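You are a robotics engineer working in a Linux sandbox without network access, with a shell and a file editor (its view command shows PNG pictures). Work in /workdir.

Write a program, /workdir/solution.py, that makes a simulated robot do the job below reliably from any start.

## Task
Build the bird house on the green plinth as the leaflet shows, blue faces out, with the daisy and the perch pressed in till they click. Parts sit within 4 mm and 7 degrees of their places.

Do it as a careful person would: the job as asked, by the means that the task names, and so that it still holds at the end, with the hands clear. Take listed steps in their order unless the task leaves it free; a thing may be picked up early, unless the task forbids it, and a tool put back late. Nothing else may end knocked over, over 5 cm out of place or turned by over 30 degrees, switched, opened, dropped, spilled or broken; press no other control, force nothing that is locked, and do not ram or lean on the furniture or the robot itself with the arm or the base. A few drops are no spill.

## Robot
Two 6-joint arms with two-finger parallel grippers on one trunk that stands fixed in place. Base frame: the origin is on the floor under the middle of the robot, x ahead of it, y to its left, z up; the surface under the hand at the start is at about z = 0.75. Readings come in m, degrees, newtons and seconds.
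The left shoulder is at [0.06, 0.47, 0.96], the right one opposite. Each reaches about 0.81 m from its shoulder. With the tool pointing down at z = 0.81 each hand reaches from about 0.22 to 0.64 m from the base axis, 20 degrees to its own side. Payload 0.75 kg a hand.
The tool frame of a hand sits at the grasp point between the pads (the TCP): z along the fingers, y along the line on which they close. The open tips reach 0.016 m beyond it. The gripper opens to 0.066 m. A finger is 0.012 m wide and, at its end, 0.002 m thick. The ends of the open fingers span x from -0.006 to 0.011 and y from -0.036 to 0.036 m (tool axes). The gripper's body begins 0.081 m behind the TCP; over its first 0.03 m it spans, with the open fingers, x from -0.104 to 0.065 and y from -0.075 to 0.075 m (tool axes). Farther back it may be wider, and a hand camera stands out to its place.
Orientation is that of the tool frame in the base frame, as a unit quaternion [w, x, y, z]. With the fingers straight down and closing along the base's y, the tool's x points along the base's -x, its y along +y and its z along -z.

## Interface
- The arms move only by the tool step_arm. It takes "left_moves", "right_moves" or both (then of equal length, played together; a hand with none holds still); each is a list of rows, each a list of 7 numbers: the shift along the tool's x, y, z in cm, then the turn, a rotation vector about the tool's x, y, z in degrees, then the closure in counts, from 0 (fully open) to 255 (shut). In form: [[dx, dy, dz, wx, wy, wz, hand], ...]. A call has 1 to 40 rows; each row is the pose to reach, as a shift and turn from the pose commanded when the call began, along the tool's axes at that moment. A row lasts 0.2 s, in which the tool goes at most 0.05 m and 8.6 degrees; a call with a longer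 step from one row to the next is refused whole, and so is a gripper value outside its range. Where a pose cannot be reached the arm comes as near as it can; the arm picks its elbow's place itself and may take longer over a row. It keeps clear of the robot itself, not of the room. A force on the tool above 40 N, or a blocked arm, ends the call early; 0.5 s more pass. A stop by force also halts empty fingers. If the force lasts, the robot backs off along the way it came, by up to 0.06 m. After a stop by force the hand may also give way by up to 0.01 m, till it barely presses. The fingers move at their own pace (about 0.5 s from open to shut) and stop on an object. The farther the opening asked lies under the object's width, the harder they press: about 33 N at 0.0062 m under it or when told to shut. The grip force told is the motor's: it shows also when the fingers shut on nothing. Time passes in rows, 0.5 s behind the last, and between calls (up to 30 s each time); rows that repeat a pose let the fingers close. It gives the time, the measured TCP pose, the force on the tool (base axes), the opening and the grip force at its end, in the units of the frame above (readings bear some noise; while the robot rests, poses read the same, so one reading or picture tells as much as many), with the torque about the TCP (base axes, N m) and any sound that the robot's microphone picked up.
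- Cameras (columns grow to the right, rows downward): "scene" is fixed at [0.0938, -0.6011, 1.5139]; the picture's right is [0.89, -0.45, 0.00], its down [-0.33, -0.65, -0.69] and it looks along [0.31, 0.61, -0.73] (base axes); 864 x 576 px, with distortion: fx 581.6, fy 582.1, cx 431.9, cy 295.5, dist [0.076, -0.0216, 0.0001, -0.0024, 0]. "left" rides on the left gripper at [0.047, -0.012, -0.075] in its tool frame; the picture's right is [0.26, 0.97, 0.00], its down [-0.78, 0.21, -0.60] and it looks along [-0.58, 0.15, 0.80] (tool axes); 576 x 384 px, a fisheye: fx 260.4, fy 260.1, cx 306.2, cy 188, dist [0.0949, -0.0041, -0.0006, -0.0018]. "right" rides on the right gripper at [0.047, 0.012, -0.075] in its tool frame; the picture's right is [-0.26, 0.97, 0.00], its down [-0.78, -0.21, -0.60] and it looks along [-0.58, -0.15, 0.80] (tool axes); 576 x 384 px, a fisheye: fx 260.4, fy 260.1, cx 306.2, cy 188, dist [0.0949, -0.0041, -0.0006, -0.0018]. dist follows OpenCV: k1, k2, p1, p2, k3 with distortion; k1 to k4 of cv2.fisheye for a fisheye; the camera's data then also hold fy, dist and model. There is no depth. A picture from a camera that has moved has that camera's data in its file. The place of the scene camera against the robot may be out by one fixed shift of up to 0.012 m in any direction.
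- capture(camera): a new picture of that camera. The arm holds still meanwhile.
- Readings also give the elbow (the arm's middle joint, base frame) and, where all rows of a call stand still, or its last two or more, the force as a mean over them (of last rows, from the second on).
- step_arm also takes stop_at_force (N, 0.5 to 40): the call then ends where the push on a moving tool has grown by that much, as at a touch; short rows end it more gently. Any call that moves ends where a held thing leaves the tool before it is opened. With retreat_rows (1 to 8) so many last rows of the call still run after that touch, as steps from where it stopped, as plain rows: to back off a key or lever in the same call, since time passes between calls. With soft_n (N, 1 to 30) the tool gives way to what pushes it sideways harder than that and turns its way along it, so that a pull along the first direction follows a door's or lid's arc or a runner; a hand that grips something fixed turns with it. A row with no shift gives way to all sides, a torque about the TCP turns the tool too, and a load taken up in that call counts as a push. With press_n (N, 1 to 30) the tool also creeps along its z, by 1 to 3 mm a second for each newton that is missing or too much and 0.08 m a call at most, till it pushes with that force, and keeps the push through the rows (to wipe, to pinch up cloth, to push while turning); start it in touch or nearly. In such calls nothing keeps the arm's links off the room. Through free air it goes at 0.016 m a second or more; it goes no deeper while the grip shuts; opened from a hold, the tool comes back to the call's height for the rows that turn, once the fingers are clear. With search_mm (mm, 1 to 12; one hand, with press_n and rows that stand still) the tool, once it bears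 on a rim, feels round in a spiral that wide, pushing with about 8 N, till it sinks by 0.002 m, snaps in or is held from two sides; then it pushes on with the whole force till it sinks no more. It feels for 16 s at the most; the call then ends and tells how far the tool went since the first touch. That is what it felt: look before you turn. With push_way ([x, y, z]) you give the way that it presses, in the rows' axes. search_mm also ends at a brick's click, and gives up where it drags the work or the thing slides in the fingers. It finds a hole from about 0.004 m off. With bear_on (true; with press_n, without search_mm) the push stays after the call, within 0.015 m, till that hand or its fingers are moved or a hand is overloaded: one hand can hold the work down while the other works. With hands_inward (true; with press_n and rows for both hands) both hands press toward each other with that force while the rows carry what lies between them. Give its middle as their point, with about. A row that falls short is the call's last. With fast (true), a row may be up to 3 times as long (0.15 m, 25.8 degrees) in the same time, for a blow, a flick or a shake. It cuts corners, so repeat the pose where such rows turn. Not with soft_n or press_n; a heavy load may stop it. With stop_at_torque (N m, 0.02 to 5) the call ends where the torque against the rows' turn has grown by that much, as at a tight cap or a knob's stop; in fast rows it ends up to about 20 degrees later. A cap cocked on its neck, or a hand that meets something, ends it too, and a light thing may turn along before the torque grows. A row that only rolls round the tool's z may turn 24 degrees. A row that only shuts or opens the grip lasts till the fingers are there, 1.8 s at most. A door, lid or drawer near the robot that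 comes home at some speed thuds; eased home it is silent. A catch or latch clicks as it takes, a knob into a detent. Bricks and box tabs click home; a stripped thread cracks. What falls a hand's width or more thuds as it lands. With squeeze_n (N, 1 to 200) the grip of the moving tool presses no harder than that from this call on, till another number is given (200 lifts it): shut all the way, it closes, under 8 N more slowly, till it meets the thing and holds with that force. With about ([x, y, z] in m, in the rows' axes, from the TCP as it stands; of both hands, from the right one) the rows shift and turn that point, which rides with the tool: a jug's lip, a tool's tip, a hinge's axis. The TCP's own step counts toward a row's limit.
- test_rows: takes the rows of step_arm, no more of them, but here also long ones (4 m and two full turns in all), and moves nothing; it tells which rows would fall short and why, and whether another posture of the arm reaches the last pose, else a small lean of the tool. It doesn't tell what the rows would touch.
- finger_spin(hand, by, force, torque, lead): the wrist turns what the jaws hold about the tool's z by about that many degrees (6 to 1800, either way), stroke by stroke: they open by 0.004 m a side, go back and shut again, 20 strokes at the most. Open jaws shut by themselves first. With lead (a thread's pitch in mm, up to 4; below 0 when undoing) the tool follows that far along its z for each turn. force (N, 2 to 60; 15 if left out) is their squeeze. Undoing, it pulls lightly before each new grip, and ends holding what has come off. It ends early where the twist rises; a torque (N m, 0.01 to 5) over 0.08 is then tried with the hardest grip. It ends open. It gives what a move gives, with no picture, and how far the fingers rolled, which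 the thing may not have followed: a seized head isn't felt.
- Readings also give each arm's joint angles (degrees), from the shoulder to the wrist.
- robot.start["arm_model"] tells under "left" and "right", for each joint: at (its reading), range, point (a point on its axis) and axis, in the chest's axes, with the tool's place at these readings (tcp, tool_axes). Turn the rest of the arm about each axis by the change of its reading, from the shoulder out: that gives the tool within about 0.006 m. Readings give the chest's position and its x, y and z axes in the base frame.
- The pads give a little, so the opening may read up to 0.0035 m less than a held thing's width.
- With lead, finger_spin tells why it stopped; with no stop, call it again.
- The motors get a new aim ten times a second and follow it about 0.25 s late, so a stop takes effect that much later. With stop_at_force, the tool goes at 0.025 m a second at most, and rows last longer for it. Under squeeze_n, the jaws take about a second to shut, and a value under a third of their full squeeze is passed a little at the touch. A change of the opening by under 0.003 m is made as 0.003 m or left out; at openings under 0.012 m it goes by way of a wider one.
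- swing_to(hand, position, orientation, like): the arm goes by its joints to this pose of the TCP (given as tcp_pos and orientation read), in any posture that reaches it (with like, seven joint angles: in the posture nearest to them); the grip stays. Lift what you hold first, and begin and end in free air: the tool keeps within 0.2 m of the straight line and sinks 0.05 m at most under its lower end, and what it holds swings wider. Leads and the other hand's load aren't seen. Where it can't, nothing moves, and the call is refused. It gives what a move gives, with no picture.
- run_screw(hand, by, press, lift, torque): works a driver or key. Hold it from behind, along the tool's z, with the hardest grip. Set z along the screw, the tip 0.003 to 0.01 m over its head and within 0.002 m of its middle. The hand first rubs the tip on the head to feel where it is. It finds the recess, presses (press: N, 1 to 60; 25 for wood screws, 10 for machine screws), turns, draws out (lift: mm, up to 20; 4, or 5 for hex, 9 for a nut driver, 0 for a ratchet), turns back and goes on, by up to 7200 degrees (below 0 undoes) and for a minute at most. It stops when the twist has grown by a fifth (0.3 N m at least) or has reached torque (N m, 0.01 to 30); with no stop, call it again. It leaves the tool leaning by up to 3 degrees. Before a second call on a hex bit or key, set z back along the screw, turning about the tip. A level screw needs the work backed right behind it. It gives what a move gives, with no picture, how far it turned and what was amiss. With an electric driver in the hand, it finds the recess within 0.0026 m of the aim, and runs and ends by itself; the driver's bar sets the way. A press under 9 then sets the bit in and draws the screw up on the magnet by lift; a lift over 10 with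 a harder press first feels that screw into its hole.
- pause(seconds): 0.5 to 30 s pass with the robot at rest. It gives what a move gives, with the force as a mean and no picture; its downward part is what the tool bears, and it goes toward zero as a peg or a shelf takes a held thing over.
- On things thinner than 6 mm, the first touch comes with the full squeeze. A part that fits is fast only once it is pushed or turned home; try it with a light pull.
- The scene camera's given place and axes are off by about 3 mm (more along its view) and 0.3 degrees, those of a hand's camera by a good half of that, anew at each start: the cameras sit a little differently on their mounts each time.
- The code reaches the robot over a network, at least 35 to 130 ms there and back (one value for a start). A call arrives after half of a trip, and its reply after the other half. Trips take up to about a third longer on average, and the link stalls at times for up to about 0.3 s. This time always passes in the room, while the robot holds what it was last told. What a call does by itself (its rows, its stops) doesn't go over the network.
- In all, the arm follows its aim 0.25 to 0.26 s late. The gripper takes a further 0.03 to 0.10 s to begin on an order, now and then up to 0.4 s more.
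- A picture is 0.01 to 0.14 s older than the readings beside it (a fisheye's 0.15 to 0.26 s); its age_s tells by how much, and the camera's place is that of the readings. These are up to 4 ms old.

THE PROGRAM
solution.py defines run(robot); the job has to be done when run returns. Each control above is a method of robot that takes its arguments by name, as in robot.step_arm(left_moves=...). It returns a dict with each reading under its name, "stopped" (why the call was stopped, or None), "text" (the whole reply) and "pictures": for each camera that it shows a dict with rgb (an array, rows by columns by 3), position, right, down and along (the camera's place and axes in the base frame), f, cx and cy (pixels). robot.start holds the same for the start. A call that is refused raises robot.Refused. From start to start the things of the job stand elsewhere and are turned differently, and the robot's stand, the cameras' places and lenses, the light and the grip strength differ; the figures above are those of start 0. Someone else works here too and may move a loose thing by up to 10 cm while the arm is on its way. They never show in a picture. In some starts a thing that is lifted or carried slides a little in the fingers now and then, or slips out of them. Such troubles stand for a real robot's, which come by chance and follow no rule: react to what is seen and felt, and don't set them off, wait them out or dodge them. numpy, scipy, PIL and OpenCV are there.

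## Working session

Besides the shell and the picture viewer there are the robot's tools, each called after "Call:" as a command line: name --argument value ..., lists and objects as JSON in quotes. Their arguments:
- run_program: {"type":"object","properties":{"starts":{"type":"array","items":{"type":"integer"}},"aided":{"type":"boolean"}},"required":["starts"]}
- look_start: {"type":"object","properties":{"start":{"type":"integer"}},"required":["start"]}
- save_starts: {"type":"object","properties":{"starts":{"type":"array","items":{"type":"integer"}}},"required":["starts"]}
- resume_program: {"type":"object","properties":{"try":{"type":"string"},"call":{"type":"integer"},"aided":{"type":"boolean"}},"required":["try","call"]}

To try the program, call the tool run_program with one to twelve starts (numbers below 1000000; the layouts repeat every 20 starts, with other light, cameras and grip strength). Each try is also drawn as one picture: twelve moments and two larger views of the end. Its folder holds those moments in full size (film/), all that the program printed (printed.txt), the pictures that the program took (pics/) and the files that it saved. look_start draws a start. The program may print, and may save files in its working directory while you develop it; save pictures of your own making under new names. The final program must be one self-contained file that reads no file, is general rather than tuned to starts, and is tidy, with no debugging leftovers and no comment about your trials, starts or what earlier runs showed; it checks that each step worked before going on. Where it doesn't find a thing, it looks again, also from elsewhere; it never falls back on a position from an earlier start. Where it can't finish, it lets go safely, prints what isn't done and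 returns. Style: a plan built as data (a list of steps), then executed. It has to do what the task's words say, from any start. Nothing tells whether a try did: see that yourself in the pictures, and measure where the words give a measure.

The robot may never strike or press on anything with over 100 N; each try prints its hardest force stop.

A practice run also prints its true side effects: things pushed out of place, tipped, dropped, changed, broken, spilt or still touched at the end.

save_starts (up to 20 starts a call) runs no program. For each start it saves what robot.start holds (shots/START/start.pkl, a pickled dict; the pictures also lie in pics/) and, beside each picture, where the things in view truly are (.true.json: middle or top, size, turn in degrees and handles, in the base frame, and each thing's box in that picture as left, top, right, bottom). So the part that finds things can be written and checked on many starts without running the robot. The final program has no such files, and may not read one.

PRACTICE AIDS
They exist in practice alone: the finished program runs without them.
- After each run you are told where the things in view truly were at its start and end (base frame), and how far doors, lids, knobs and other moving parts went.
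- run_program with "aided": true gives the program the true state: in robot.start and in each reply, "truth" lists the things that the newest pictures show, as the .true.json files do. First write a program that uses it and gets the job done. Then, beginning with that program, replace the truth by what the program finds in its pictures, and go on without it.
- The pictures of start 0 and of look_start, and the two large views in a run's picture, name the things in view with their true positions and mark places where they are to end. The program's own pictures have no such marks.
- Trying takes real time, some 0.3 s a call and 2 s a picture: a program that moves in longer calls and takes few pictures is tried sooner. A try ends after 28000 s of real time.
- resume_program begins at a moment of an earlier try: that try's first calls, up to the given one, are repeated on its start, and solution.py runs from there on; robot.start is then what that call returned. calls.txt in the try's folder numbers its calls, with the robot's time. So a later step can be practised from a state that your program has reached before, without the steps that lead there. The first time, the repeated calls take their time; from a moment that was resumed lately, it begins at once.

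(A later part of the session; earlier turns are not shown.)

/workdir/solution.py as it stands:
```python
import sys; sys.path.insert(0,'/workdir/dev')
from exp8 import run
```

```bash
cd /workdir; grep -v pic runs/025*/out.txt | cut -c1-220
```

```text
112 (1, 1, 8, 0.6) hover [-2.7 -2.9 24.4] [-7.9  8.3  0.1] Fz -1.1
  down [-1.6 -1.6 17.5] [-7.8  7.9 -0.1] Fz 2.0
   8.0 [ 1.3 -0.1 12.3] [-7.7  7.2  0.7] Fz -2.4
   5.3 [ 1.4  0.9 10. ] [-5.   4.8  0.4] Fz 2.0
   2.6 [1.9 1.4 7.5] [-2.5  1.8  0.4] Fz -0.5
   0.0 [3.2 1.3 1.5] [ 0.2 -0.8  0.6] Fz -1.9
   0.0 [2.8 2.3 0.4] [ 0.4 -0.6  0.2] Fz -0.8
  home [2.7 2.3 0.3] [ 0.3 -0.5  0.2] Fz 2.1
  seen slip [-0.3  0.6 -0. ] [-0.4  0.  -0.1] plinth [ 2.1 -1.5  0.2] retry r post 3 0.83 retry r post 6 0.85 [0.6 1.4 0.1] [ 0.8 -0.4  0.1] Fz -0.7
  lean [1. 0. 0.] slip [-0.1  0.3 -0. ] [-0.4 -0.1 -0.3] plinth [ 0.1 -0.1  0. ] retry r post 3 0.87 retry r post 6 0.85 [ 1.1  2.1 -0.1] [ 0.9 -0.5  0.4] Fz 3.2
  lean [-1. -0. -0.] slip [-0.2  0.1  0.3] [-0.7 -0.3 -0.3] plinth [-0.4 -0.1  0.2] retry r post 3 0.86 retry r post 6 0.88 [ 0.8  1.9 -0.4] [ 0.9 -0.2 -0.1] Fz 2.2
  lean [0. 1. 0.] slip [-0.1  0.2 -0. ] [-0.3 -0.2 -0.1] plinth [ 0.2  0.2 -0. ] retry r post 3 0.84 retry r post 6 0.87 [ 1.1  2.8 -0.3] [ 0.5 -0.5 -0.1] Fz 3.9
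  lean [-0. -1. -0.] slip [ 0.1  0.1 -0. ] [-0.3 -0.4 -0.1] plinth [ 0.1  0.1 -0. ] retry r post 3 0.78 retry r post 6 0.80 [ 1.1  2.8 -0.3] [ 0.6 -0.4 -0.1] Fz 0.9
149 (-1, 1, 8, 0.6) hover [ 4.3 -3.4 25.2] [-8.2 -7.8 -0. ] Fz -2.0
  down [ 5.2 -3.2 16.1] [-8.1 -8.2 -0.1] Fz 6.7
   8.0 [ 1.2  2.1 15.3] [-7.9 -7.8 -0.3] Fz 1.4
   5.3 [ 1.1  2.1 11.8] [-5.1 -4.9 -0.3] Fz -1.1
   2.6 [0.9 2.7 8.9] [-2.7 -2.7 -0. ] Fz 0.2
   0.0 [0.9 2.7 5.1] [ 0.1  0.3 -0.2] Fz -2.1
   0.0 [0.4 2.4 3.9] [ 0.3  0.1 -0.3] Fz -0.7
  home [ 0.9  2.  -0.2] [ 0.5 -0.2  0.2] Fz 4.3
  seen slip [ 0.8 -1.1 -0.3] [ 0.9 -0.5  0.9] plinth [-0.1  0.1  0.1] retry r post 3 0.79 retry r post 6 0.80 [ 0.3  0.2 -0. ] [-0.7 -0.5 -0.3] Fz -0.7
164 (-1, -1, 8, 0.6) hover [ 4.2  3.3 22.9] [ 7.9 -8.1  0.1] Fz -0.9
  down [ 4.3  2.8 17.2] [ 7.8 -8.2  0.1] Fz 3.4
   8.0 [-0.3 -2.2 16.4] [ 7.4 -7.8 -0.1] Fz -0.7
   5.3 [-3.3 -2.1 16.6] [ 5.2 -4.8 -0.1] Fz -1.3
   2.6 [-3.3 -3.2 16.8] [ 2.3 -2.3  0.1] Fz 0.0
   0.0 [-3.7 -3.  15.8] [-0.   0.3  0.3] Fz 1.0
   0.0 [-3.2 -3.9 13.3] [-0.3  0.2  0.5] Fz -2.7
  home [-2.3 -3.8  3.5] [ 0.2 -0.6  0.9] Fz 8.4
  seen slip [0.2 0.  0.1] [-0.1 -2.  -0. ] plinth [-2.8  1.5  0.9] [0.5 0.7 3.2] [ 0.2 -2.5 -0. ] Fz -1.0
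180 (1, -1, 8, 0.6) hover [-2.8  4.1 24.5] [8.1 8.1 0.3] Fz -1.6
  down [-1.   3.2 20.3] [8.3 7.8 0.7] Fz 2.1
   8.0 [ 3.  -3.  18.8] [7.8 7.4 0.4] Fz -2.6
   5.3 [ 4.  -1.7 19.8] [5.2 4.7 0.6] Fz 0.5
   2.6 [ 6.  -0.9 20.8] [2.8 1.8 0.5] Fz 0.2
   0.0 [ 5.4 -0.9 21.8] [ 0.1 -0.7  0.2] Fz 0.1
   0.0 [ 5.3 -1.9 22.2] [-0.1 -0.8  0.4] Fz -1.9
  seen slip [-0.7  0.3  0.6] [ 0.4  3.1 -0.2] plinth [-3.7  1.1  0.2] [ 2.5  2.2 21.8] [-0.5  2.3  0.6] Fz -2.1
197 (1, 1, 8, 0.6) hover [-3.1 -3.4 25.1] [-7.8  7.7 -0.1] Fz -1.1
  down [-1.5 -2.5 16.6] [-7.7  7.6 -0. ] Fz 3.4
   8.0 [ 2.  -0.6 12.1] [-7.5  6.8  0.4] Fz -1.1
   5.3 [2.  0.1 9.9] [-5.   4.3  0.1] Fz 2.1
   2.6 [2.2 0.7 7. ] [-2.4  1.6  0.2] Fz 0.1
   0.0 [3.  0.9 1. ] [ 0.1 -1.1  0.2] Fz -3.3
   0.0 [ 3.2  1.1 -0.4] [ 0.4 -1.   0.2] Fz -1.7
  home [ 3.   0.7 -0.4] [ 0.3 -0.9  0.2] Fz 2.0
  seen slip [-0.2  0.6 -0.4] [-0.3  0.4 -0.4] plinth [ 0.4 -0.9  0.2] retry r post 3 0.89 retry r post 6 0.88 [1.  2.5 0.1] [ 0.7 -0.4  0.4] Fz -0.9
213 (-1, 1, 8, 0.6) hover [ 3.2 -4.4 24.3] [-8.2 -8.2 -0. ] Fz 0.4
  down [ 4.3 -4.1 16.3] [-8.4 -8.4 -0.1] Fz 2.4
   8.0 [ 1.2  1.4 13. ] [-7.9 -8.1  0.2] Fz -0.3
   5.3 [-0.3  2.  11.4] [-5.4 -5.1 -0.1] Fz 3.0
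   2.6 [-0.9  2.4  9.3] [-2.6 -2.6  0.1] Fz -0.1
   0.0 [-1.2  2.4  5.2] [0.  0.  0.2] Fz -2.0
   0.0 [-0.3  1.6  3.6] [0.2 0.1 0.2] Fz -1.3
  home [ 0.4  0.6 -0.2] [ 0.1 -0.5  0.5] Fz 7.1
  seen slip [0.1 0.3 0. ] [-0.9 -1.2 -0.3] plinth [-0.3 -0.1  0.1] retry r post 3 0.89 retry r post 6 0.88 [ 1.3  3.3 -0.1] [ 1.1 -1.6  0.4] Fz -0.2
231 (-1, -1, 8, 0.6) hover [ 3.6  2.8 22.7] [ 7.8 -8.2 -0. ] Fz -2.0
  down [ 3.9  2.2 19.8] [ 7.9 -8.1  0.4] Fz 1.5
   8.0 [-6.2 -7.8 20.3] [ 7.1 -7.5  0.2] Fz -1.4
   5.3 [-7.  -7.8 23.5] [ 5.  -4.5  0.5] Fz 0.6
   2.6 [-6.3 -8.5 24.8] [ 2.1 -2.2  0.4] Fz -0.4
   0.0 [-6.4 -8.1 25.6] [-0.7  0.5  0.4] Fz 0.2
   0.0 [-5.6 -7.1 26.3] [-0.7  0.4  0.8] Fz -0.9
  seen slip [ 0.5 -1.2 -0.2] [1.5 0.5 0.6] plinth [ 0.1 -0.  -0. ] [ -6.6 -10.7  26.8] [-2.2  1.   0.6] Fz -0.8
246 (1, -1, 8, 0.6) hover [-2.9  3.9 24.9] [ 8.1  8.  -0.2] Fz -0.4
  down [-3.2  3.7 17.3] [7.9 7.9 0.1] Fz 3.6
   8.0 [ 1.6 -1.1 15.9] [8.1 7.7 0.5] Fz -1.1
   5.3 [ 2.5 -1.7 13.6] [5.3 4.7 0.4] Fz -0.5
   2.6 [ 2.9 -1.9 10.6] [2.5 2.  0.6] Fz 1.0
   0.0 [ 3.3 -2.2  7.4] [-0.3 -0.9  0.5] Fz -0.9
   0.0 [ 3.6 -2.3  1.8] [-0.2 -0.8  0.7] Fz -2.0
  home [ 2.5 -1.7  0.1] [-0.2 -0.8  0.5] Fz 6.7
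  seen slip [-0.1  0.   0.2] [ 0.   0.5 -0. ] plinth [-1.  -1.   0.5] [ 0.1  0.1 -0.1] [-0.3 -0.3 -0. ] Fz 0.3
```

```bash
cd /workdir && wc -l src/*.py dev/*.py && cat build.py
```

```text
    25 src/00_head.py
    69 src/10_geometry.py
   258 src/20_shapes.py
   241 src/30_vision.py
    75 src/40_belief.py
   110 src/50_linkage.py
   119 src/60_arm.py
    91 src/65_planning.py
   160 src/70_scene.py
   129 src/72_search.py
    76 src/74_survey.py
   156 src/76_grips.py
    56 src/78_handling.py
    62 dev/base.py
  1589 dev/core.py
   104 dev/dbg.py
    19 dev/dry.py
    19 dev/exp1.py
     5 dev/exp2.py
    16 dev/exp3.py
    25 dev/exp4.py
    11 dev/exp5.py
    16 dev/exp6.py
    15 dev/exp7.py
    26 dev/exp8.py
    39 dev/kin.py
    15 dev/plot.py
    49 dev/shapes0.py
    31 dev/truth.py
   109 dev/vis.py
  3715 total
#!/usr/bin/env python3
# build.py            -> dev/core.py only
# build.py final      -> solution.py = core
# build.py dev NAME   -> solution.py = stub that runs dev/NAME.py
import sys, glob
text = "\n\n".join(open(f).read().strip("\n") + "\n" for f in sorted(glob.glob("/workdir/src/*.py")))
open("/workdir/dev/core.py", "w").write(text)
if sys.argv[1:] == ["final"]:
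    open("/workdir/solution.py", "w").write(text)
elif sys.argv[1:2] == ["dev"]:
    open("/workdir/solution.py", "w").write(f"import sys; sys.path.insert(0,'/workdir/dev')\nfrom {sys.argv[2]} import run\n")
print(text.count("\n"), "lines")
```

```bash
cd /workdir && cat src/00*.py src/10*.py src/20*.py src/30*.py
```

```text
"""Builds the bird house on the green plinth.

Edge models of the parts are fitted to the hand cameras' pictures. One Kalman filter holds where
everything is, along with the arms' errors. Grasps, hand-overs and paths are planned against the
same models. The job itself is the list PLAN at the end of the file. Lengths are in metres, except
in the drawings of the parts, which are in millimetres.
"""
from copy import copy
from dataclasses import dataclass, replace
from itertools import permutations, product

import cv2
import numpy as np
from scipy.spatial import ConvexHull
from scipy.spatial.transform import Rotation

DEG = np.pi / 180
MM = 1e-3
X, Y, Z = np.eye(3)
SAME = np.eye(4)
TABLE_HEIGHT = 0.75


class Trouble(Exception):
    """A step did not work out."""
# ---------------------------------------------------------------------------------------- geometry
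# Poses are 4 x 4 matrices, twists are (shift, rotation vector). Both may come in stacks.

def pose(rotation=np.eye(3), place=(0, 0, 0)):
    rotation, place = np.asarray(rotation), np.asarray(place)
    out = np.zeros(np.broadcast_shapes(rotation.shape[:-2], place.shape[:-1]) + (4, 4))
    out[..., :3, :3], out[..., :3, 3], out[..., 3, 3] = rotation, place, 1
    return out


def shift(place):
    return pose(place=place)


def turn(axis, angle=1.0, about=None):
    vector = np.asarray(axis) * np.asarray(angle, float)[..., None]
    matrix = Rotation.from_rotvec(vector.reshape(-1, 3)).as_matrix()
    out = pose(matrix.reshape(vector.shape + (3,)))
    return out if about is None else shift(about) @ out @ shift(-np.asarray(about))


def inverse(T):
    back = np.swapaxes(T[..., :3, :3], -1, -2)
    return pose(back, -(back @ T[..., :3, 3:])[..., 0])


def carry(T, points):
    return points @ np.swapaxes(T[..., :3, :3], -1, -2) + T[..., None, :3, 3]


def motion(twists):
    return shift(twists[..., :3]) @ turn(twists[..., 3:])


def twist(T):
    vector = Rotation.from_matrix(T[..., :3, :3].reshape(-1, 3, 3)).as_rotvec()
    return np.concatenate([T[..., :3, 3], vector.reshape(T.shape[:-2] + (3,))], -1)


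def adjoint(T):
    R = T[:3, :3]
    return np.block([[R, np.cross(T[:3, 3], R.T).T], [np.zeros((3, 3)), R]])


def length(vectors):
    return np.linalg.norm(vectors, axis=-1)


def unit(vectors):
    return vectors / (length(vectors)[..., None] + 1e-12)


def apart(A, B, point=(0, 0, 0)):
    """How far a point of a body moves from pose A to pose B, and by what angle the body turns."""
    step = twist(shift(-np.asarray(point)) @ inverse(A) @ B @ shift(point))
    return length(step[..., :3]), length(step[..., 3:])


def between(A, B, steps):
    """The poses on the straight way from A to B, without A."""
    return A @ motion(np.linspace(0, 1, steps + 1)[1:, None] * twist(inverse(A) @ B))


def heading(T):
    return np.arctan2(T[1, 0], T[0, 0])


def wrapped(angle):
    return (angle + np.pi) % (2 * np.pi) - np.pi
# ------------------------------------------------------------------------------------------ shapes

GREEN, BLUE, RED, YELLOW, WHITE, WOOD, BLACK = range(7)
SHARP, ROUNDED, STRIPE = range(3)
UPRIGHT = turn(X, 90 * DEG)


def rectangle(x, y, width, height):
    return np.array([[-1, -1], [1, -1], [1, 1], [-1, 1]]) * [width / 2, height / 2] + [x, y]


def arc(x, y, radius, degrees):
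    angles = np.asarray(degrees) * DEG
    return np.c_[np.cos(angles), np.sin(angles)] * radius + [x, y]


def circle(x, y, radius, corners=20):
    return arc(x, y, radius, np.arange(corners) * 360 / corners)


def mirrored(half):
    """A whole outline from its right half, which is given from the bottom up."""
    return np.array(half + [(-x, y) for x, y in half[::-1] if x], float)


def level(outline, z):
    return np.c_[outline, np.full(len(outline), float(z))]


class Shape:
    """A rigid thing: edges and coloured spots to see it by, convex solids to keep clear of."""

    def __init__(self, spacing=8):
        self.spacing = spacing
        self.edges, self.spots, self.solids, self.skin = [], [], [], []

    def edge(self, frame, a, b, normal_1, normal_2, kind=SHARP):
        R = frame[:3, :3]
        self.edges.append((*carry(frame, np.array([a, b])), R @ normal_1, R @ normal_2, kind))

    def spot(self, frame, points, normal, colour):
        self.spots += [(p, frame[:3, :3] @ normal, colour) for p in carry(frame, points)]

    def solid(self, corners):
        hull = ConvexHull(corners)
        self.solids.append(np.unique(hull.equations.round(5), axis=0) * [1, 1, 1, MM])
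        for face in hull.points[hull.simplices]:
            n = int(length(face - np.roll(face, 1, 0)).max() / self.spacing * 2) + 1
            self.skin += [np.array([i, j, n - i - j]) @ face / n
                          for i in range(n + 1) for j in range(n + 1 - i)]
        self.skin = list(hull.points[hull.vertices]) + self.skin
        return self

    def block(self, outline, z0, z1, frame=SAME):
        return self.solid(carry(frame, np.r_[level(outline, z0), level(outline, z1)]))

    def prism(self, outline, z0, z1, colour, frame=SAME, top=None, pieces=None, sockets=(),
              holes=(), stripes=(), kind=SHARP):
        """An outline drawn out from z0 to z1. Pieces are convex outlines that fill it."""
        outline = np.array(outline, float)
        sides = np.roll(outline, -1, 0) - outline
        normals = unit(level(sides[:, ::-1] * [1, -1], 0))
        for i, (a, side) in enumerate(zip(outline, sides)):
            self.edge(frame, [*a, z1], [*(a + side), z1], Z, normals[i])
            self.edge(frame, [*a, z0], [*(a + side), z0], -Z, normals[i])
            if np.cross(normals[i - 1], normals[i])[2] > 0:
                self.edge(frame, [*a, z0], [*a, z1], normals[i - 1], normals[i], kind)
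            for u, z in product(self.stations(0, length(side)), self.stations(z0, z1)):
                self.spot(frame, level([a + unit(side) * u], z), normals[i], colour)
        for z, normal, paint, cuts in ((z1, Z, colour if top is None else top, [*sockets, *holes]),
                                       (z0, -Z, colour, holes)):
            for cut in cuts:
                for a, b in zip(cut, np.roll(cut, -1, 0)):
                    self.edge(frame, [*a, z], [*b, z], normal, normal)
            grid = product(*(self.stations(*span) for span in zip(outline.min(0), outline.max(0))))
            inner = [p for p in grid if cv2.pointPolygonTest(np.float32(outline), p, True) > 1.5
                     and all(cv2.pointPolygonTest(np.float32(c), p, True) < -2 for c in cuts)]
            self.spot(frame, level(np.reshape(inner, (-1, 2)), z), normal, paint)
        for a, b in stripes:
            self.edge(frame, [*a, z1], [*b, z1], Z, Z, STRIPE)
        for piece in [outline] if pieces is None else pieces:
            self.block(piece, z0, z1, frame)
        return self

    def lathe(self, profile, colour, corners=16):
        """A profile of (radius, height) pairs, from the bottom up, turned about z."""
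        profile = np.array(profile, float)
        sides = np.diff(profile, axis=0)
        normals = unit(np.c_[sides[:, 1], 0 * sides[:, 1], -sides[:, 0]])
        points = np.insert(profile, 1, 0, axis=1)
        ahead, half = (turn(Z, k * np.pi / corners)[:3, :3] for k in (2, 1))
        for frame, k in product(turn(Z, np.arange(corners) * 2 * np.pi / corners), range(len(sides))):
            if sides[k, 1]:
                self.edge(frame, points[k], points[k + 1], half.T @ normals[k], half @ normals[k], ROUNDED)
                for u in self.stations(0, length(sides[k])):
                    self.spot(frame, points[k] + unit(points[[k + 1]] - points[k]) * u, normals[k], colour)
            if k and normals[k - 1] @ (points[k + 1] - points[k]) < 0:
                self.edge(frame, points[k], ahead @ points[k], half @ normals[k - 1], half @ normals[k], ROUNDED)
        return self

    def stations(self, start, end):
        count = max(1, round((end - start) / self.spacing))
        return start + (np.arange(count) + 0.5) * (end - start) / count

    def done(self):
        """Turns the drawing into arrays in metres."""
        if self.edges:
            a, b, self.normal_1, self.normal_2, self.kind = map(np.array, zip(*self.edges))
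            self.start, self.end = a * MM, b * MM
            spots, normals, colours = map(np.array, zip(*self.spots))
            bare = self.distance((spots + normals) * MM) > -0.5 * MM
            self.spots, self.spot_normals, self.colours = spots[bare] * MM, normals[bare], colours[bare]
            self.size = length(np.ptp(self.spots, axis=0)) / 2
        skin = np.array(self.skin)
        first = np.unique(np.round(skin / self.spacing), axis=0, return_index=True)[1]
        self.skin = skin[np.union1d(first, ConvexHull(skin).vertices)] * MM
        self.middle = (self.skin.min(0) + self.skin.max(0)) / 2
        self.radius = length(self.skin - self.middle).max()
        return self

    def joined(self, members):
        """This shape together with others, which are (shape, pose) pairs."""
        whole, members = copy(self), [(self, SAME), *members]
        for name in ("start", "end", "spots", "skin"):
            setattr(whole, name, np.concatenate([carry(T, getattr(s, name)) for s, T in members]))
        for name in ("normal_1", "normal_2", "spot_normals"):
            setattr(whole, name, np.concatenate([getattr(s, name) @ T[:3, :3].T for s, T in members]))
        for name in ("kind", "colours"):
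            setattr(whole, name, np.concatenate([getattr(s, name) for s, _ in members]))
        whole.solids = [planes @ inverse(T) for s, T in members for planes in s.solids]
        whole.radius = length(whole.skin - whole.middle).max()
        return whole

    def distance(self, points):
        """No more than the distance of points from the shape; below zero inside it."""
        return np.min([(points @ s[:, :3].T + s[:, 3]).max(-1) for s in self.solids], axis=0)

    def depth(self, origin, rays, grown=0.0):
        """At what multiple of each ray the shape is met first."""
        nearest = np.full(len(rays), np.inf)
        for planes in self.solids:
            height, slope = planes[:, :3] @ origin + planes[:, 3] - grown, rays @ planes[:, :3].T
            at = -height / np.where(slope == 0, 1e-12, slope)
            enter = np.where(slope < 0, at, 0).max(1)
            leave = np.where(slope < 0, np.inf, at).min(1)
            nearest = np.where(np.maximum(enter, 0) < leave, np.minimum(nearest, enter), nearest)
        return nearest


SOCKETS = [(-50, 65), (50, 65), (-50, -35), (50, -35)]
SLOTS = [(-56, -71), (56, -71)]
POST_RACK = [(40, -40), (40, 40), (105, -40), (105, 40)]
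PANEL_RACK = [(-80, -72), (-80, -24), (-80, 24), (-80, 72)]
FENCE_RACK = [(100, 5.5), (100, 58.5)]


def draw_post():
    outline = [(-11, -11), (11, -11), (11, -3.6), (6, -3.6), (6, 3.6), (11, 3.6), (11, 11),
               (3.6, 11), (3.6, 6), (-3.6, 6), (-3.6, 11), (-11, 11)]
    pieces = [rectangle(-2.5, -2.5, 17, 17), rectangle(0, -7.3, 22, 7.4),
              rectangle(-7.3, 0, 7.4, 22), rectangle(7.3, 7.3, 7.4, 7.4)]
    return Shape().prism(outline, 0, 115, WHITE, pieces=pieces)


def draw_wall():
    outline = mirrored([(40, 0), (43, 3), (43, 92), (40, 95)])
    stripes = [((x, 2), (x, 93)) for x in (-26, -8.7, 8.7, 26)]
    return Shape().prism(outline, -3, 3, WOOD, UPRIGHT, top=BLUE, stripes=stripes)


def draw_gable(holes, stripes):
    outline = mirrored([(43, 0), (43, 95), (61, 95), (0, 156)])
    pieces = [rectangle(0, 50, 86, 100), mirrored([(61, 95), (0, 156)])]
    return Shape().prism(outline, -3, 3, WOOD, UPRIGHT, top=BLUE, pieces=pieces, holes=holes,
                         stripes=[((x, 2), (x, 150 - abs(x))) for x in stripes])


def draw_fence():
    outline = mirrored([(30, 0), (30, 52), (24, 58), (18, 52), (18, 45), (14, 45), (14, 52),
                        (8, 58), (2, 52), (2, 45)])
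    picket = mirrored([(6, 0), (6, 52), (0, 58)])
    pieces = [rectangle(0, 22.5, 60, 45)] + [picket + [x, 0] for x in (-24, -8, 8, 24)]
    return Shape(6).prism(outline, -3, 3, WHITE, UPRIGHT, pieces=pieces,
                          holes=[rectangle(x, 31.5, 4, 15) for x in (-16, 0, 16)])


def draw_daisy():
    petals = [(*centre, 7.5) for centre in circle(0, 0, 18.5, 8)]
    outline = np.concatenate([arc(*petal, 45 * i + np.linspace(-80, 80, 7)) for i, petal in enumerate(petals)])
    pieces = [circle(0, 0, 19, 8)] + [circle(*petal, 8) for petal in petals]
    shape = Shape(5).prism(outline, 5, 17, YELLOW, pieces=pieces, holes=[circle(0, 0, 9.9)], kind=ROUNDED)
    return shape.prism(circle(0, 0, 13), 0, 5, YELLOW, holes=[circle(0, 0, 9.9)], kind=ROUNDED)


def draw_perch():
    profile = [(0, 0), (4, 0), (4, 5), (7.5, 5), (7.5, 8), (5.6, 9.5), (5.6, 36), (8, 40), (8, 45), (5, 49), (0, 49)]
    shape = Shape(5).lathe(profile, WHITE)
    for radius, z0, z1 in ((4, 0, 5), (7.5, 5, 8.5), (5.6, 8.5, 36)):
        shape.block(circle(0, 0, radius, 8), z0, z1)
    return shape.solid(np.concatenate([level(circle(0, 0, r, 8), z) for r, z in profile[6:]]))


def draw_roof():
    slope = np.array([(74.5, 0.5), (78, 4), (0, 82), (0, 75)])
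    shape = Shape(10).prism(mirrored([(0, 75), (74.5, 0.5), (78, 4), (0, 82)]), -74, 74, RED, UPRIGHT,
                            pieces=[slope, slope * [-1, 1]])
    return shape.prism(rectangle(0, 88, 14, 24), -76, 76, WHITE, UPRIGHT)


def draw_boards():
    left = Shape(20).prism(rectangle(0, 0, 300, 210), 0, 9, WOOD)
    left.prism(rectangle(-80, 0, 110, 176), 9, 31, WOOD).prism(rectangle(72.5, 0, 109, 124), 9, 27, WOOD)
    right = Shape(20).prism(rectangle(0, 0, 300, 210), 0, 9, WOOD).prism(rectangle(100, 31, 76, 86), 9, 23, WOOD)
    right.prism(rectangle(120, -66, 28, 28), 9, 21, WOOD, sockets=[circle(120, -66, 4.6, 12)])
    return left, right


def draw_plinth():
    sockets = [rectangle(*at, 22.3, 22.3) for at in SOCKETS] + [rectangle(*at, 60.4, 6.4) for at in SLOTS]
    return Shape(14).prism(rectangle(0, 0, 190, 170), 0, 26, GREEN, sockets=sockets)


def draw_leaflet():
    leaflet = Shape(30).prism(rectangle(0, 148.5, 420, 297), -3, 0, WHITE, shift(-96 * Y) @ turn(X, 63 * DEG))
    return leaflet.solid(np.array([(x, y, z) for x in (-210, 210) for y, z in ((-104, 0), (96, 0), (38, 258))]))


def draw_lamp():
    """The lamp is known by its display and its two keys."""
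    def rounded(width, depth, radius):
        corners = rectangle(0, 0, width - 2 * radius, depth - 2 * radius)
        return np.concatenate([arc(*at, radius, 90 * i + np.array([180, 210, 240, 270])) for i, at in enumerate(corners)])

    marks = [rectangle(0, -8, 30, 16), circle(-15, -43, 9.3, 12), circle(15, -43, 9.3, 12)]
    lamp = Shape(30).solid(np.r_[level(rounded(224, 196, 45), 0), level(rounded(216, 192, 45), 70),
                                 level(rounded(184, 170, 35), 99)])
    for mark in marks:
        for a, b in zip(mark, np.roll(mark, -1, 0)):
            lamp.edge(SAME, [*a, 99], [*b, 99], Z, Z)
        lamp.spot(SAME, level(0.3 * mark.mean(0) + 0.7 * mark, 99), Z, BLACK)
    lamp.spot(SAME, level(circle(0, -30, 45, 24), 99), Z, WHITE)
    return lamp


SHAPES = {name: shape.done() for name, shape in {
    "plinth": draw_plinth(),
    "post": draw_post(),
    "wall": draw_wall(),
    "plain gable": draw_gable([], (-26, -8.7, 8.7, 26)),
    "drilled gable": draw_gable([circle(0, 70, 13.7), circle(0, 25, 4.4, 12)], (-26, 26)),
    "fence": draw_fence(),
    "daisy": draw_daisy(),
    "perch": draw_perch(),
    "roof": draw_roof(),
    "leaflet": draw_leaflet(),
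    "lamp": draw_lamp(),
    **dict(zip(("left board", "right board"), draw_boards())),
}.items()}
# ------------------------------------------------------------------------------------------ vision

# Each paint's mean and spread of (log red/green, log blue/green), under neutral light.
PAINTS = {GREEN: (-0.10, -0.43, 0.08, 0.16), BLUE: (-0.09, 0.0, 0.08, 0.10), RED: (0.50, -0.20, 0.14, 0.10),
          YELLOW: (0.20, -1.05, 0.10, 0.32), WHITE: (0.08, -0.13, 0.07, 0.10), WOOD: (0.22, -0.35, 0.08, 0.12)}
TABLE_HUE = (0.10, -0.21)
TONES = np.float32([[0.33, 0.33, 0.33], [0.9, -0.9, 0], [0.45, 0.45, -0.9]])
IMAGE_CIRCLE = 298


def camera_reading(picture):
    u, _, v = np.linalg.svd(np.c_[picture["right"], picture["down"], picture["along"]])
    return pose(u @ v, picture["position"])


@dataclass
class Match:
    """A shape fitted to a picture: its pose before the camera, and how well the picture bears it out."""
    pose: np.ndarray
    information: np.ndarray
    gradient: np.ndarray
    edges: int
    edge_share: float
    colour_share: float
    score: float

    @property
    def good(self):
        return self.edges >= 15 and self.edge_share > 0.5 and self.colour_share > 0.4


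class View:
    """One picture of a hand's fisheye camera. All poses here are in the camera's frame.

    The cast is the light's hue. If it is not known, the picture is taken to be mostly table top.
    """

    def __init__(self, picture, cast=None):
        self.picture, self.rgb = picture, picture["rgb"].astype(np.float32)
        self.size = np.array(self.rgb.shape[1::-1])
        self.focal = np.array([picture["f"], picture["fy"]])
        self.centre = np.array([picture["cx"], picture["cy"]])
        self.lens = np.array(picture["dist"], float)
        self.tones = self.rgb @ TONES.T
        logs = np.log(cv2.GaussianBlur(self.rgb, (0, 0), 1) + 4)
        self.hues = logs[..., [0, 2]] - logs[..., [1]]
        lit = (self.rgb.min(-1) > 80) & (self.rgb.max(-1) < 253)
        self.cast = cast = np.median(self.hues[lit], axis=0) - TABLE_HUE if cast is None else cast
        self.paints = np.array([np.exp(-0.5 * (((self.hues - cast - p[:2]) / p[2:]) ** 2).sum(-1) / 2.5)
                                for p in map(np.array, PAINTS.values())]) * (self.rgb.max(-1) > 55)
        self.paints = np.r_[self.paints, [np.clip(1.6 - self.rgb.max(-1) / 150, 0, 1)]]
        self.slopes = None

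    def project(self, points):
        radius = np.hypot(points[..., 0], points[..., 1]) + 1e-9
        angle = np.minimum(np.arctan2(radius, points[..., 2]), 1.5)
        bent = angle * np.polyval([*self.lens[::-1], 1], angle * angle)
        return points[..., :2] * (bent / radius)[..., None] * self.focal + self.centre

    def rays(self, pixels):
        plane = (pixels - self.centre) / self.focal
        angles = np.linspace(0, 1.5, 300)
        angle = np.interp(length(plane), angles * np.polyval([*self.lens[::-1], 1], angles ** 2), angles)
        return np.concatenate([unit(plane) * np.sin(angle)[..., None], np.cos(angle)[..., None]], -1)

    def shows(self, pixels):
        framed = ((pixels > 3) & (pixels < self.size - 4)).all(-1)
        return framed & (length(pixels - self.centre) < IMAGE_CIRCLE)

    def cells(self, pixels):
        u, v = np.moveaxis(np.clip(np.rint(pixels).astype(int), 0, self.size - 1), -1, 0)
        return v, u

    def visible(self, points, screens):
        """Which points show in the picture. Screens are (shape, pose, growth) of what may hide them."""
        clear = self.shows(self.project(points))
        for shape, M, grown in screens:
            local = inverse(M)
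            which = np.nonzero(clear)[0]
            rays, middle = points[which], carry(M, shape.middle[None])[0]
            nearest = rays * np.clip(rays @ middle / (rays * rays).sum(1), 0, 1)[:, None]
            which = which[length(nearest - middle) < shape.radius + grown]
            if len(which):
                clear[which] = shape.depth(local[:3, 3], points[which] @ local[:3, :3].T, grown) > 1
        return clear

    def outline(self, shape, M, screens, gap=4):
        """Points on the visible edges, `gap` pixels apart, and the edges that they lie on."""
        toward = unit(inverse(M)[:3, 3] - (shape.start + shape.end) / 2)
        facing_1, facing_2 = (shape.normal_1 * toward).sum(1), (shape.normal_2 * toward).sum(1)
        rim = (facing_1 > 0) != (facing_2 > 0)
        crease = (np.minimum(facing_1, facing_2) > 0.12) & (shape.kind != ROUNDED)
        span = length(self.project(carry(M, shape.start)) - self.project(carry(M, shape.end))).clip(0, 600)
        counts = np.diff(np.floor(np.cumsum(span * (rim | crease)) / gap), prepend=0).astype(int)
        edges = np.repeat(np.arange(len(counts)), counts)
        part = (np.arange(len(edges)) - (np.cumsum(counts) - counts)[edges] + 0.5) / counts[edges]
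        points = shape.start[edges] + (shape.end - shape.start)[edges] * part[:, None]
        seen = self.visible(carry(M, points), screens + [(shape, M, -0.3 * MM)])
        return points[seen], edges[seen]

    def patches(self, shape, M, screens):
        """The visible spots' pixels and paints."""
        front = (unit(inverse(M)[:3, 3] - shape.spots) * shape.spot_normals).sum(1) > 0.2
        points = carry(M, shape.spots[front])
        seen = self.visible(points, screens + [(shape, M, -0.3 * MM)])
        return self.cells(self.project(points[seen])), shape.colours[front][seen]

    def offsets(self, pixels, normals, stripe, reach):
        """How far along its normal each point lies from the likeliest edge, and that edge's weight."""
        steps = np.arange(-np.ceil(reach) - 2, np.ceil(reach) + 2.1, 0.5)
        profile = 0
        for side in (-1.3, 0, 1.3):
            grid = (pixels + side * normals[:, ::-1] * [1, -1])[:, None] + steps[:, None] * normals[:, None]
            profile = profile + cv2.remap(self.tones, np.float32(grid), None, cv2.INTER_LINEAR,
                                          borderMode=cv2.BORDER_REPLICATE) / 3
        slope = length(profile[:, 5:-1] + profile[:, 4:-2] - profile[:, 2:-4] - profile[:, 1:-5]) / 2
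        groove = profile[:, :-6, 0] + profile[:, 6:, 0] - 2 * profile[:, 3:-3, 0]
        strength = np.where(stripe[:, None], groove, slope)
        before, here, after, steps = strength[:, :-2], strength[:, 1:-1], strength[:, 2:], steps[4:-4]
        peaks = (here > before) & (here >= after) & (here > 5)
        liking = peaks * np.minimum(here, 25) * np.exp(-(steps / reach) ** 2)
        best = np.arange(len(pixels)), liking.argmax(1)
        bend = np.minimum(before[best] - 2 * here[best] + after[best], -1e-6)
        offset = steps[best[1]] + 0.25 * (before[best] - after[best]) / bend
        return offset * peaks[best], np.minimum(here[best] / 20, 1) * peaks[best]

    def fit(self, shape, M, expected, covariance, screens, reaches):
        """Moves a shape from pose M onto the picture's edges, weighing what was expected of it."""
        prior = np.linalg.inv(covariance)
        for reach in reaches:
            points, edges = self.outline(shape, M, screens)
            if len(points) < 8:
                return Match(M, 0 * prior, np.zeros(6), len(points), 0, 0, 0)
            pixels = self.project(carry(M, points))
            moves = np.stack([self.project(carry(M, points + 1e-5 * e)) - pixels for e in (X, Y, Z)], -1) / 1e-5
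            along = unit((moves @ (shape.end - shape.start)[edges, :, None])[..., 0])
            normals = along[:, ::-1] * [1, -1]
            across = (normals[:, None] @ moves)[:, 0]
            rows = np.c_[across, np.cross(points, across)]
            offset, weight = self.offsets(pixels, normals, shape.kind[edges] == STRIPE, reach)
            shared = 0.15 ** 2 + (0.08 * MM * length(across)) ** 2
            weight = weight / (0.35 ** 2 + np.bincount(edges)[edges] * shared)
            astray, step = twist(inverse(expected) @ M), np.zeros(6)
            for tolerance in reach * np.array([0.8, 0.4, 0.25, 0.25]):
                trust = weight / (1 + ((offset - rows @ step) / tolerance) ** 2) ** 2
                information, gradient = rows.T @ (rows * trust[:, None]), rows.T @ (trust * offset)
                step = np.linalg.solve(information + prior, gradient - prior @ astray)
            M = M @ motion(step)
        hits = (weight > 0) * np.exp(-((offset - rows @ step) / 1.1) ** 4)
        share = np.average(hits, weights=np.bincount(edges)[edges] ** -0.5)
        cells, colours = self.patches(shape, M, screens)
        colour = self.paints[(colours, *cells)].mean() if len(colours) >= 3 else 0.5
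        astray = twist(inverse(expected) @ M)
        score = (share + 0.6 * colour - 0.75) * np.sqrt(len(hits)) - 0.03 * astray @ prior @ astray
        return Match(M, information, gradient - information @ step, len(hits), share, colour, score)

    def depth_map(self, screens):
        """The distance to the nearest screen, for every fourth pixel."""
        grid = np.stack(np.meshgrid(*(np.arange(2, n, 4.0) for n in self.size)), -1)
        rays = self.rays(grid).reshape(-1, 3)
        depth = np.where(self.shows(grid).ravel(), np.inf, 0)
        for shape, M, grown in screens:
            local, middle = inverse(M), carry(M, shape.middle[None])[0]
            near = length(rays * np.maximum(rays @ middle, 0)[:, None] - middle) < shape.radius + grown
            met = shape.depth(local[:3, 3], rays[near] @ local[:3, :3].T, grown)
            depth[near] = np.minimum(depth[near], met)
        return depth.reshape(grid.shape[:2])

    def edge_maps(self):
        """For eight directions, how plainly an edge runs across that direction near each pixel."""
        if self.slopes is None:
            smooth = cv2.GaussianBlur(self.tones, (0, 0), 1)
            dx, dy = cv2.Sobel(smooth, -1, 1, 0) / 4, cv2.Sobel(smooth, -1, 0, 1) / 4
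            slopes = np.array([length(dx * c + dy * s) for c, s in np.float32(circle(0, 0, 1, 16)[:8])])
            top = slopes.max(0) + 1e-3
            self.slopes = np.array([cv2.GaussianBlur((s / top) ** 6 * np.minimum(top / 15, 1), (0, 0), 1.5)
                                    for s in slopes])
            self.slopes -= 0.5 * self.slopes.mean(0)
        return self.slopes

    def rate(self, shape, poses, depth, spots, marks):
        """A quick score for each of many poses, from so many of the spots and edges that face the camera."""
        eyes = inverse(poses)[:, :3, 3]

        def facing(points, normals):
            return eyes @ normals.T > (points * normals).sum(1)

        def drawn(weights, count):
            total = np.cumsum(weights + 1e-9).reshape(weights.shape)
            aims = total[:, -1:] - (weights + 1e-9).sum(1, keepdims=True) * (np.arange(count) + 0.5) / count
            return np.searchsorted(total.ravel(), aims) % weights.shape[1]

        def look_up(points):
            points = carry(poses, points).astype(np.float32)
            pixels = self.project(points)
            v, u = self.cells(pixels)
            return pixels, (v, u), self.shows(pixels) & (length(points) < depth[v // 4, u // 4] + 4 * MM)

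        some = np.random.default_rng(0).permutation(len(shape.spots))[:4 * spots]
        pick = some[drawn(facing(shape.spots[some], shape.spot_normals[some]), spots)]
        _, cells, seen = look_up(shape.spots[pick])
        score = np.where(seen, self.paints[(shape.colours[pick], *cells)], 0.4).mean(1)
        if not marks:
            return score
        spans = shape.end - shape.start
        one, two = facing(shape.start, shape.normal_1), facing(shape.start, shape.normal_2)
        pick = drawn(((one != two) + 0.5 * (one & two & (shape.kind == SHARP))) * np.sqrt(length(spans)), marks)
        points = shape.start[pick] + spans[pick] * (np.arange(marks)[:, None] * 0.618 % 0.8 + 0.1)
        pixels, cells, seen = look_up(points)
        along = look_up(points + 3e-4 * unit(spans)[pick])[0] - pixels
        direction = np.rint(np.arctan2(along[..., 0], -along[..., 1]) * 8 / np.pi).astype(int) % 8
        return 0.6 * score + 1.5 * np.where(seen, self.edge_maps()[(direction, *cells)], 0.1).mean(1)


def shortlist(shape, poses, sights, count, gap, scatter=None):
    """The best few of many poses, a gap apart from one another. A sight is (view, base in camera, screens).

    Scatter takes poses and gives others near them, by which the best ones are bettered.
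    """
    depths = [view.depth_map(screens) for view, _, screens in sights]

    def scores(poses, *effort):
        return np.concatenate([sum(view.rate(shape, eye @ chunk, depth, *effort) for (view, eye, _), depth in zip(sights, depths))
                               for chunk in np.array_split(poses, len(poses) // 2000 + 1)])

    while len(poses) > 2500:
        marks = min(60, 800000 // len(poses))
        ranking = np.argsort(-scores(poses, max(6, marks // 2), marks * (marks >= 8)))
        poses = poses[ranking[:min(70000, len(poses) // 5)]]
    poses = poses[np.argsort(-scores(poses, 40, 80))]
    corners = carry(poses, shape.middle + 0.6 * shape.size * np.r_[np.eye(3), -np.eye(3)])
    chosen = []
    while len(poses) and len(chosen) < count:
        chosen.append(poses[0])
        other = length(corners - corners[0]).max(1) > gap
        poses, corners = poses[other], corners[other]
    chosen = np.array(chosen)
    for _ in range(2 if scatter else 0):
        near = np.concatenate([chosen[:, None], scatter(np.repeat(chosen, 60, 0)).reshape(-1, 60, 4, 4)], 1)
        chosen = near[np.arange(len(near)), scores(near.reshape(-1, 4, 4), 24, 60).reshape(len(near), -1).argmax(1)]
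    return chosen
```

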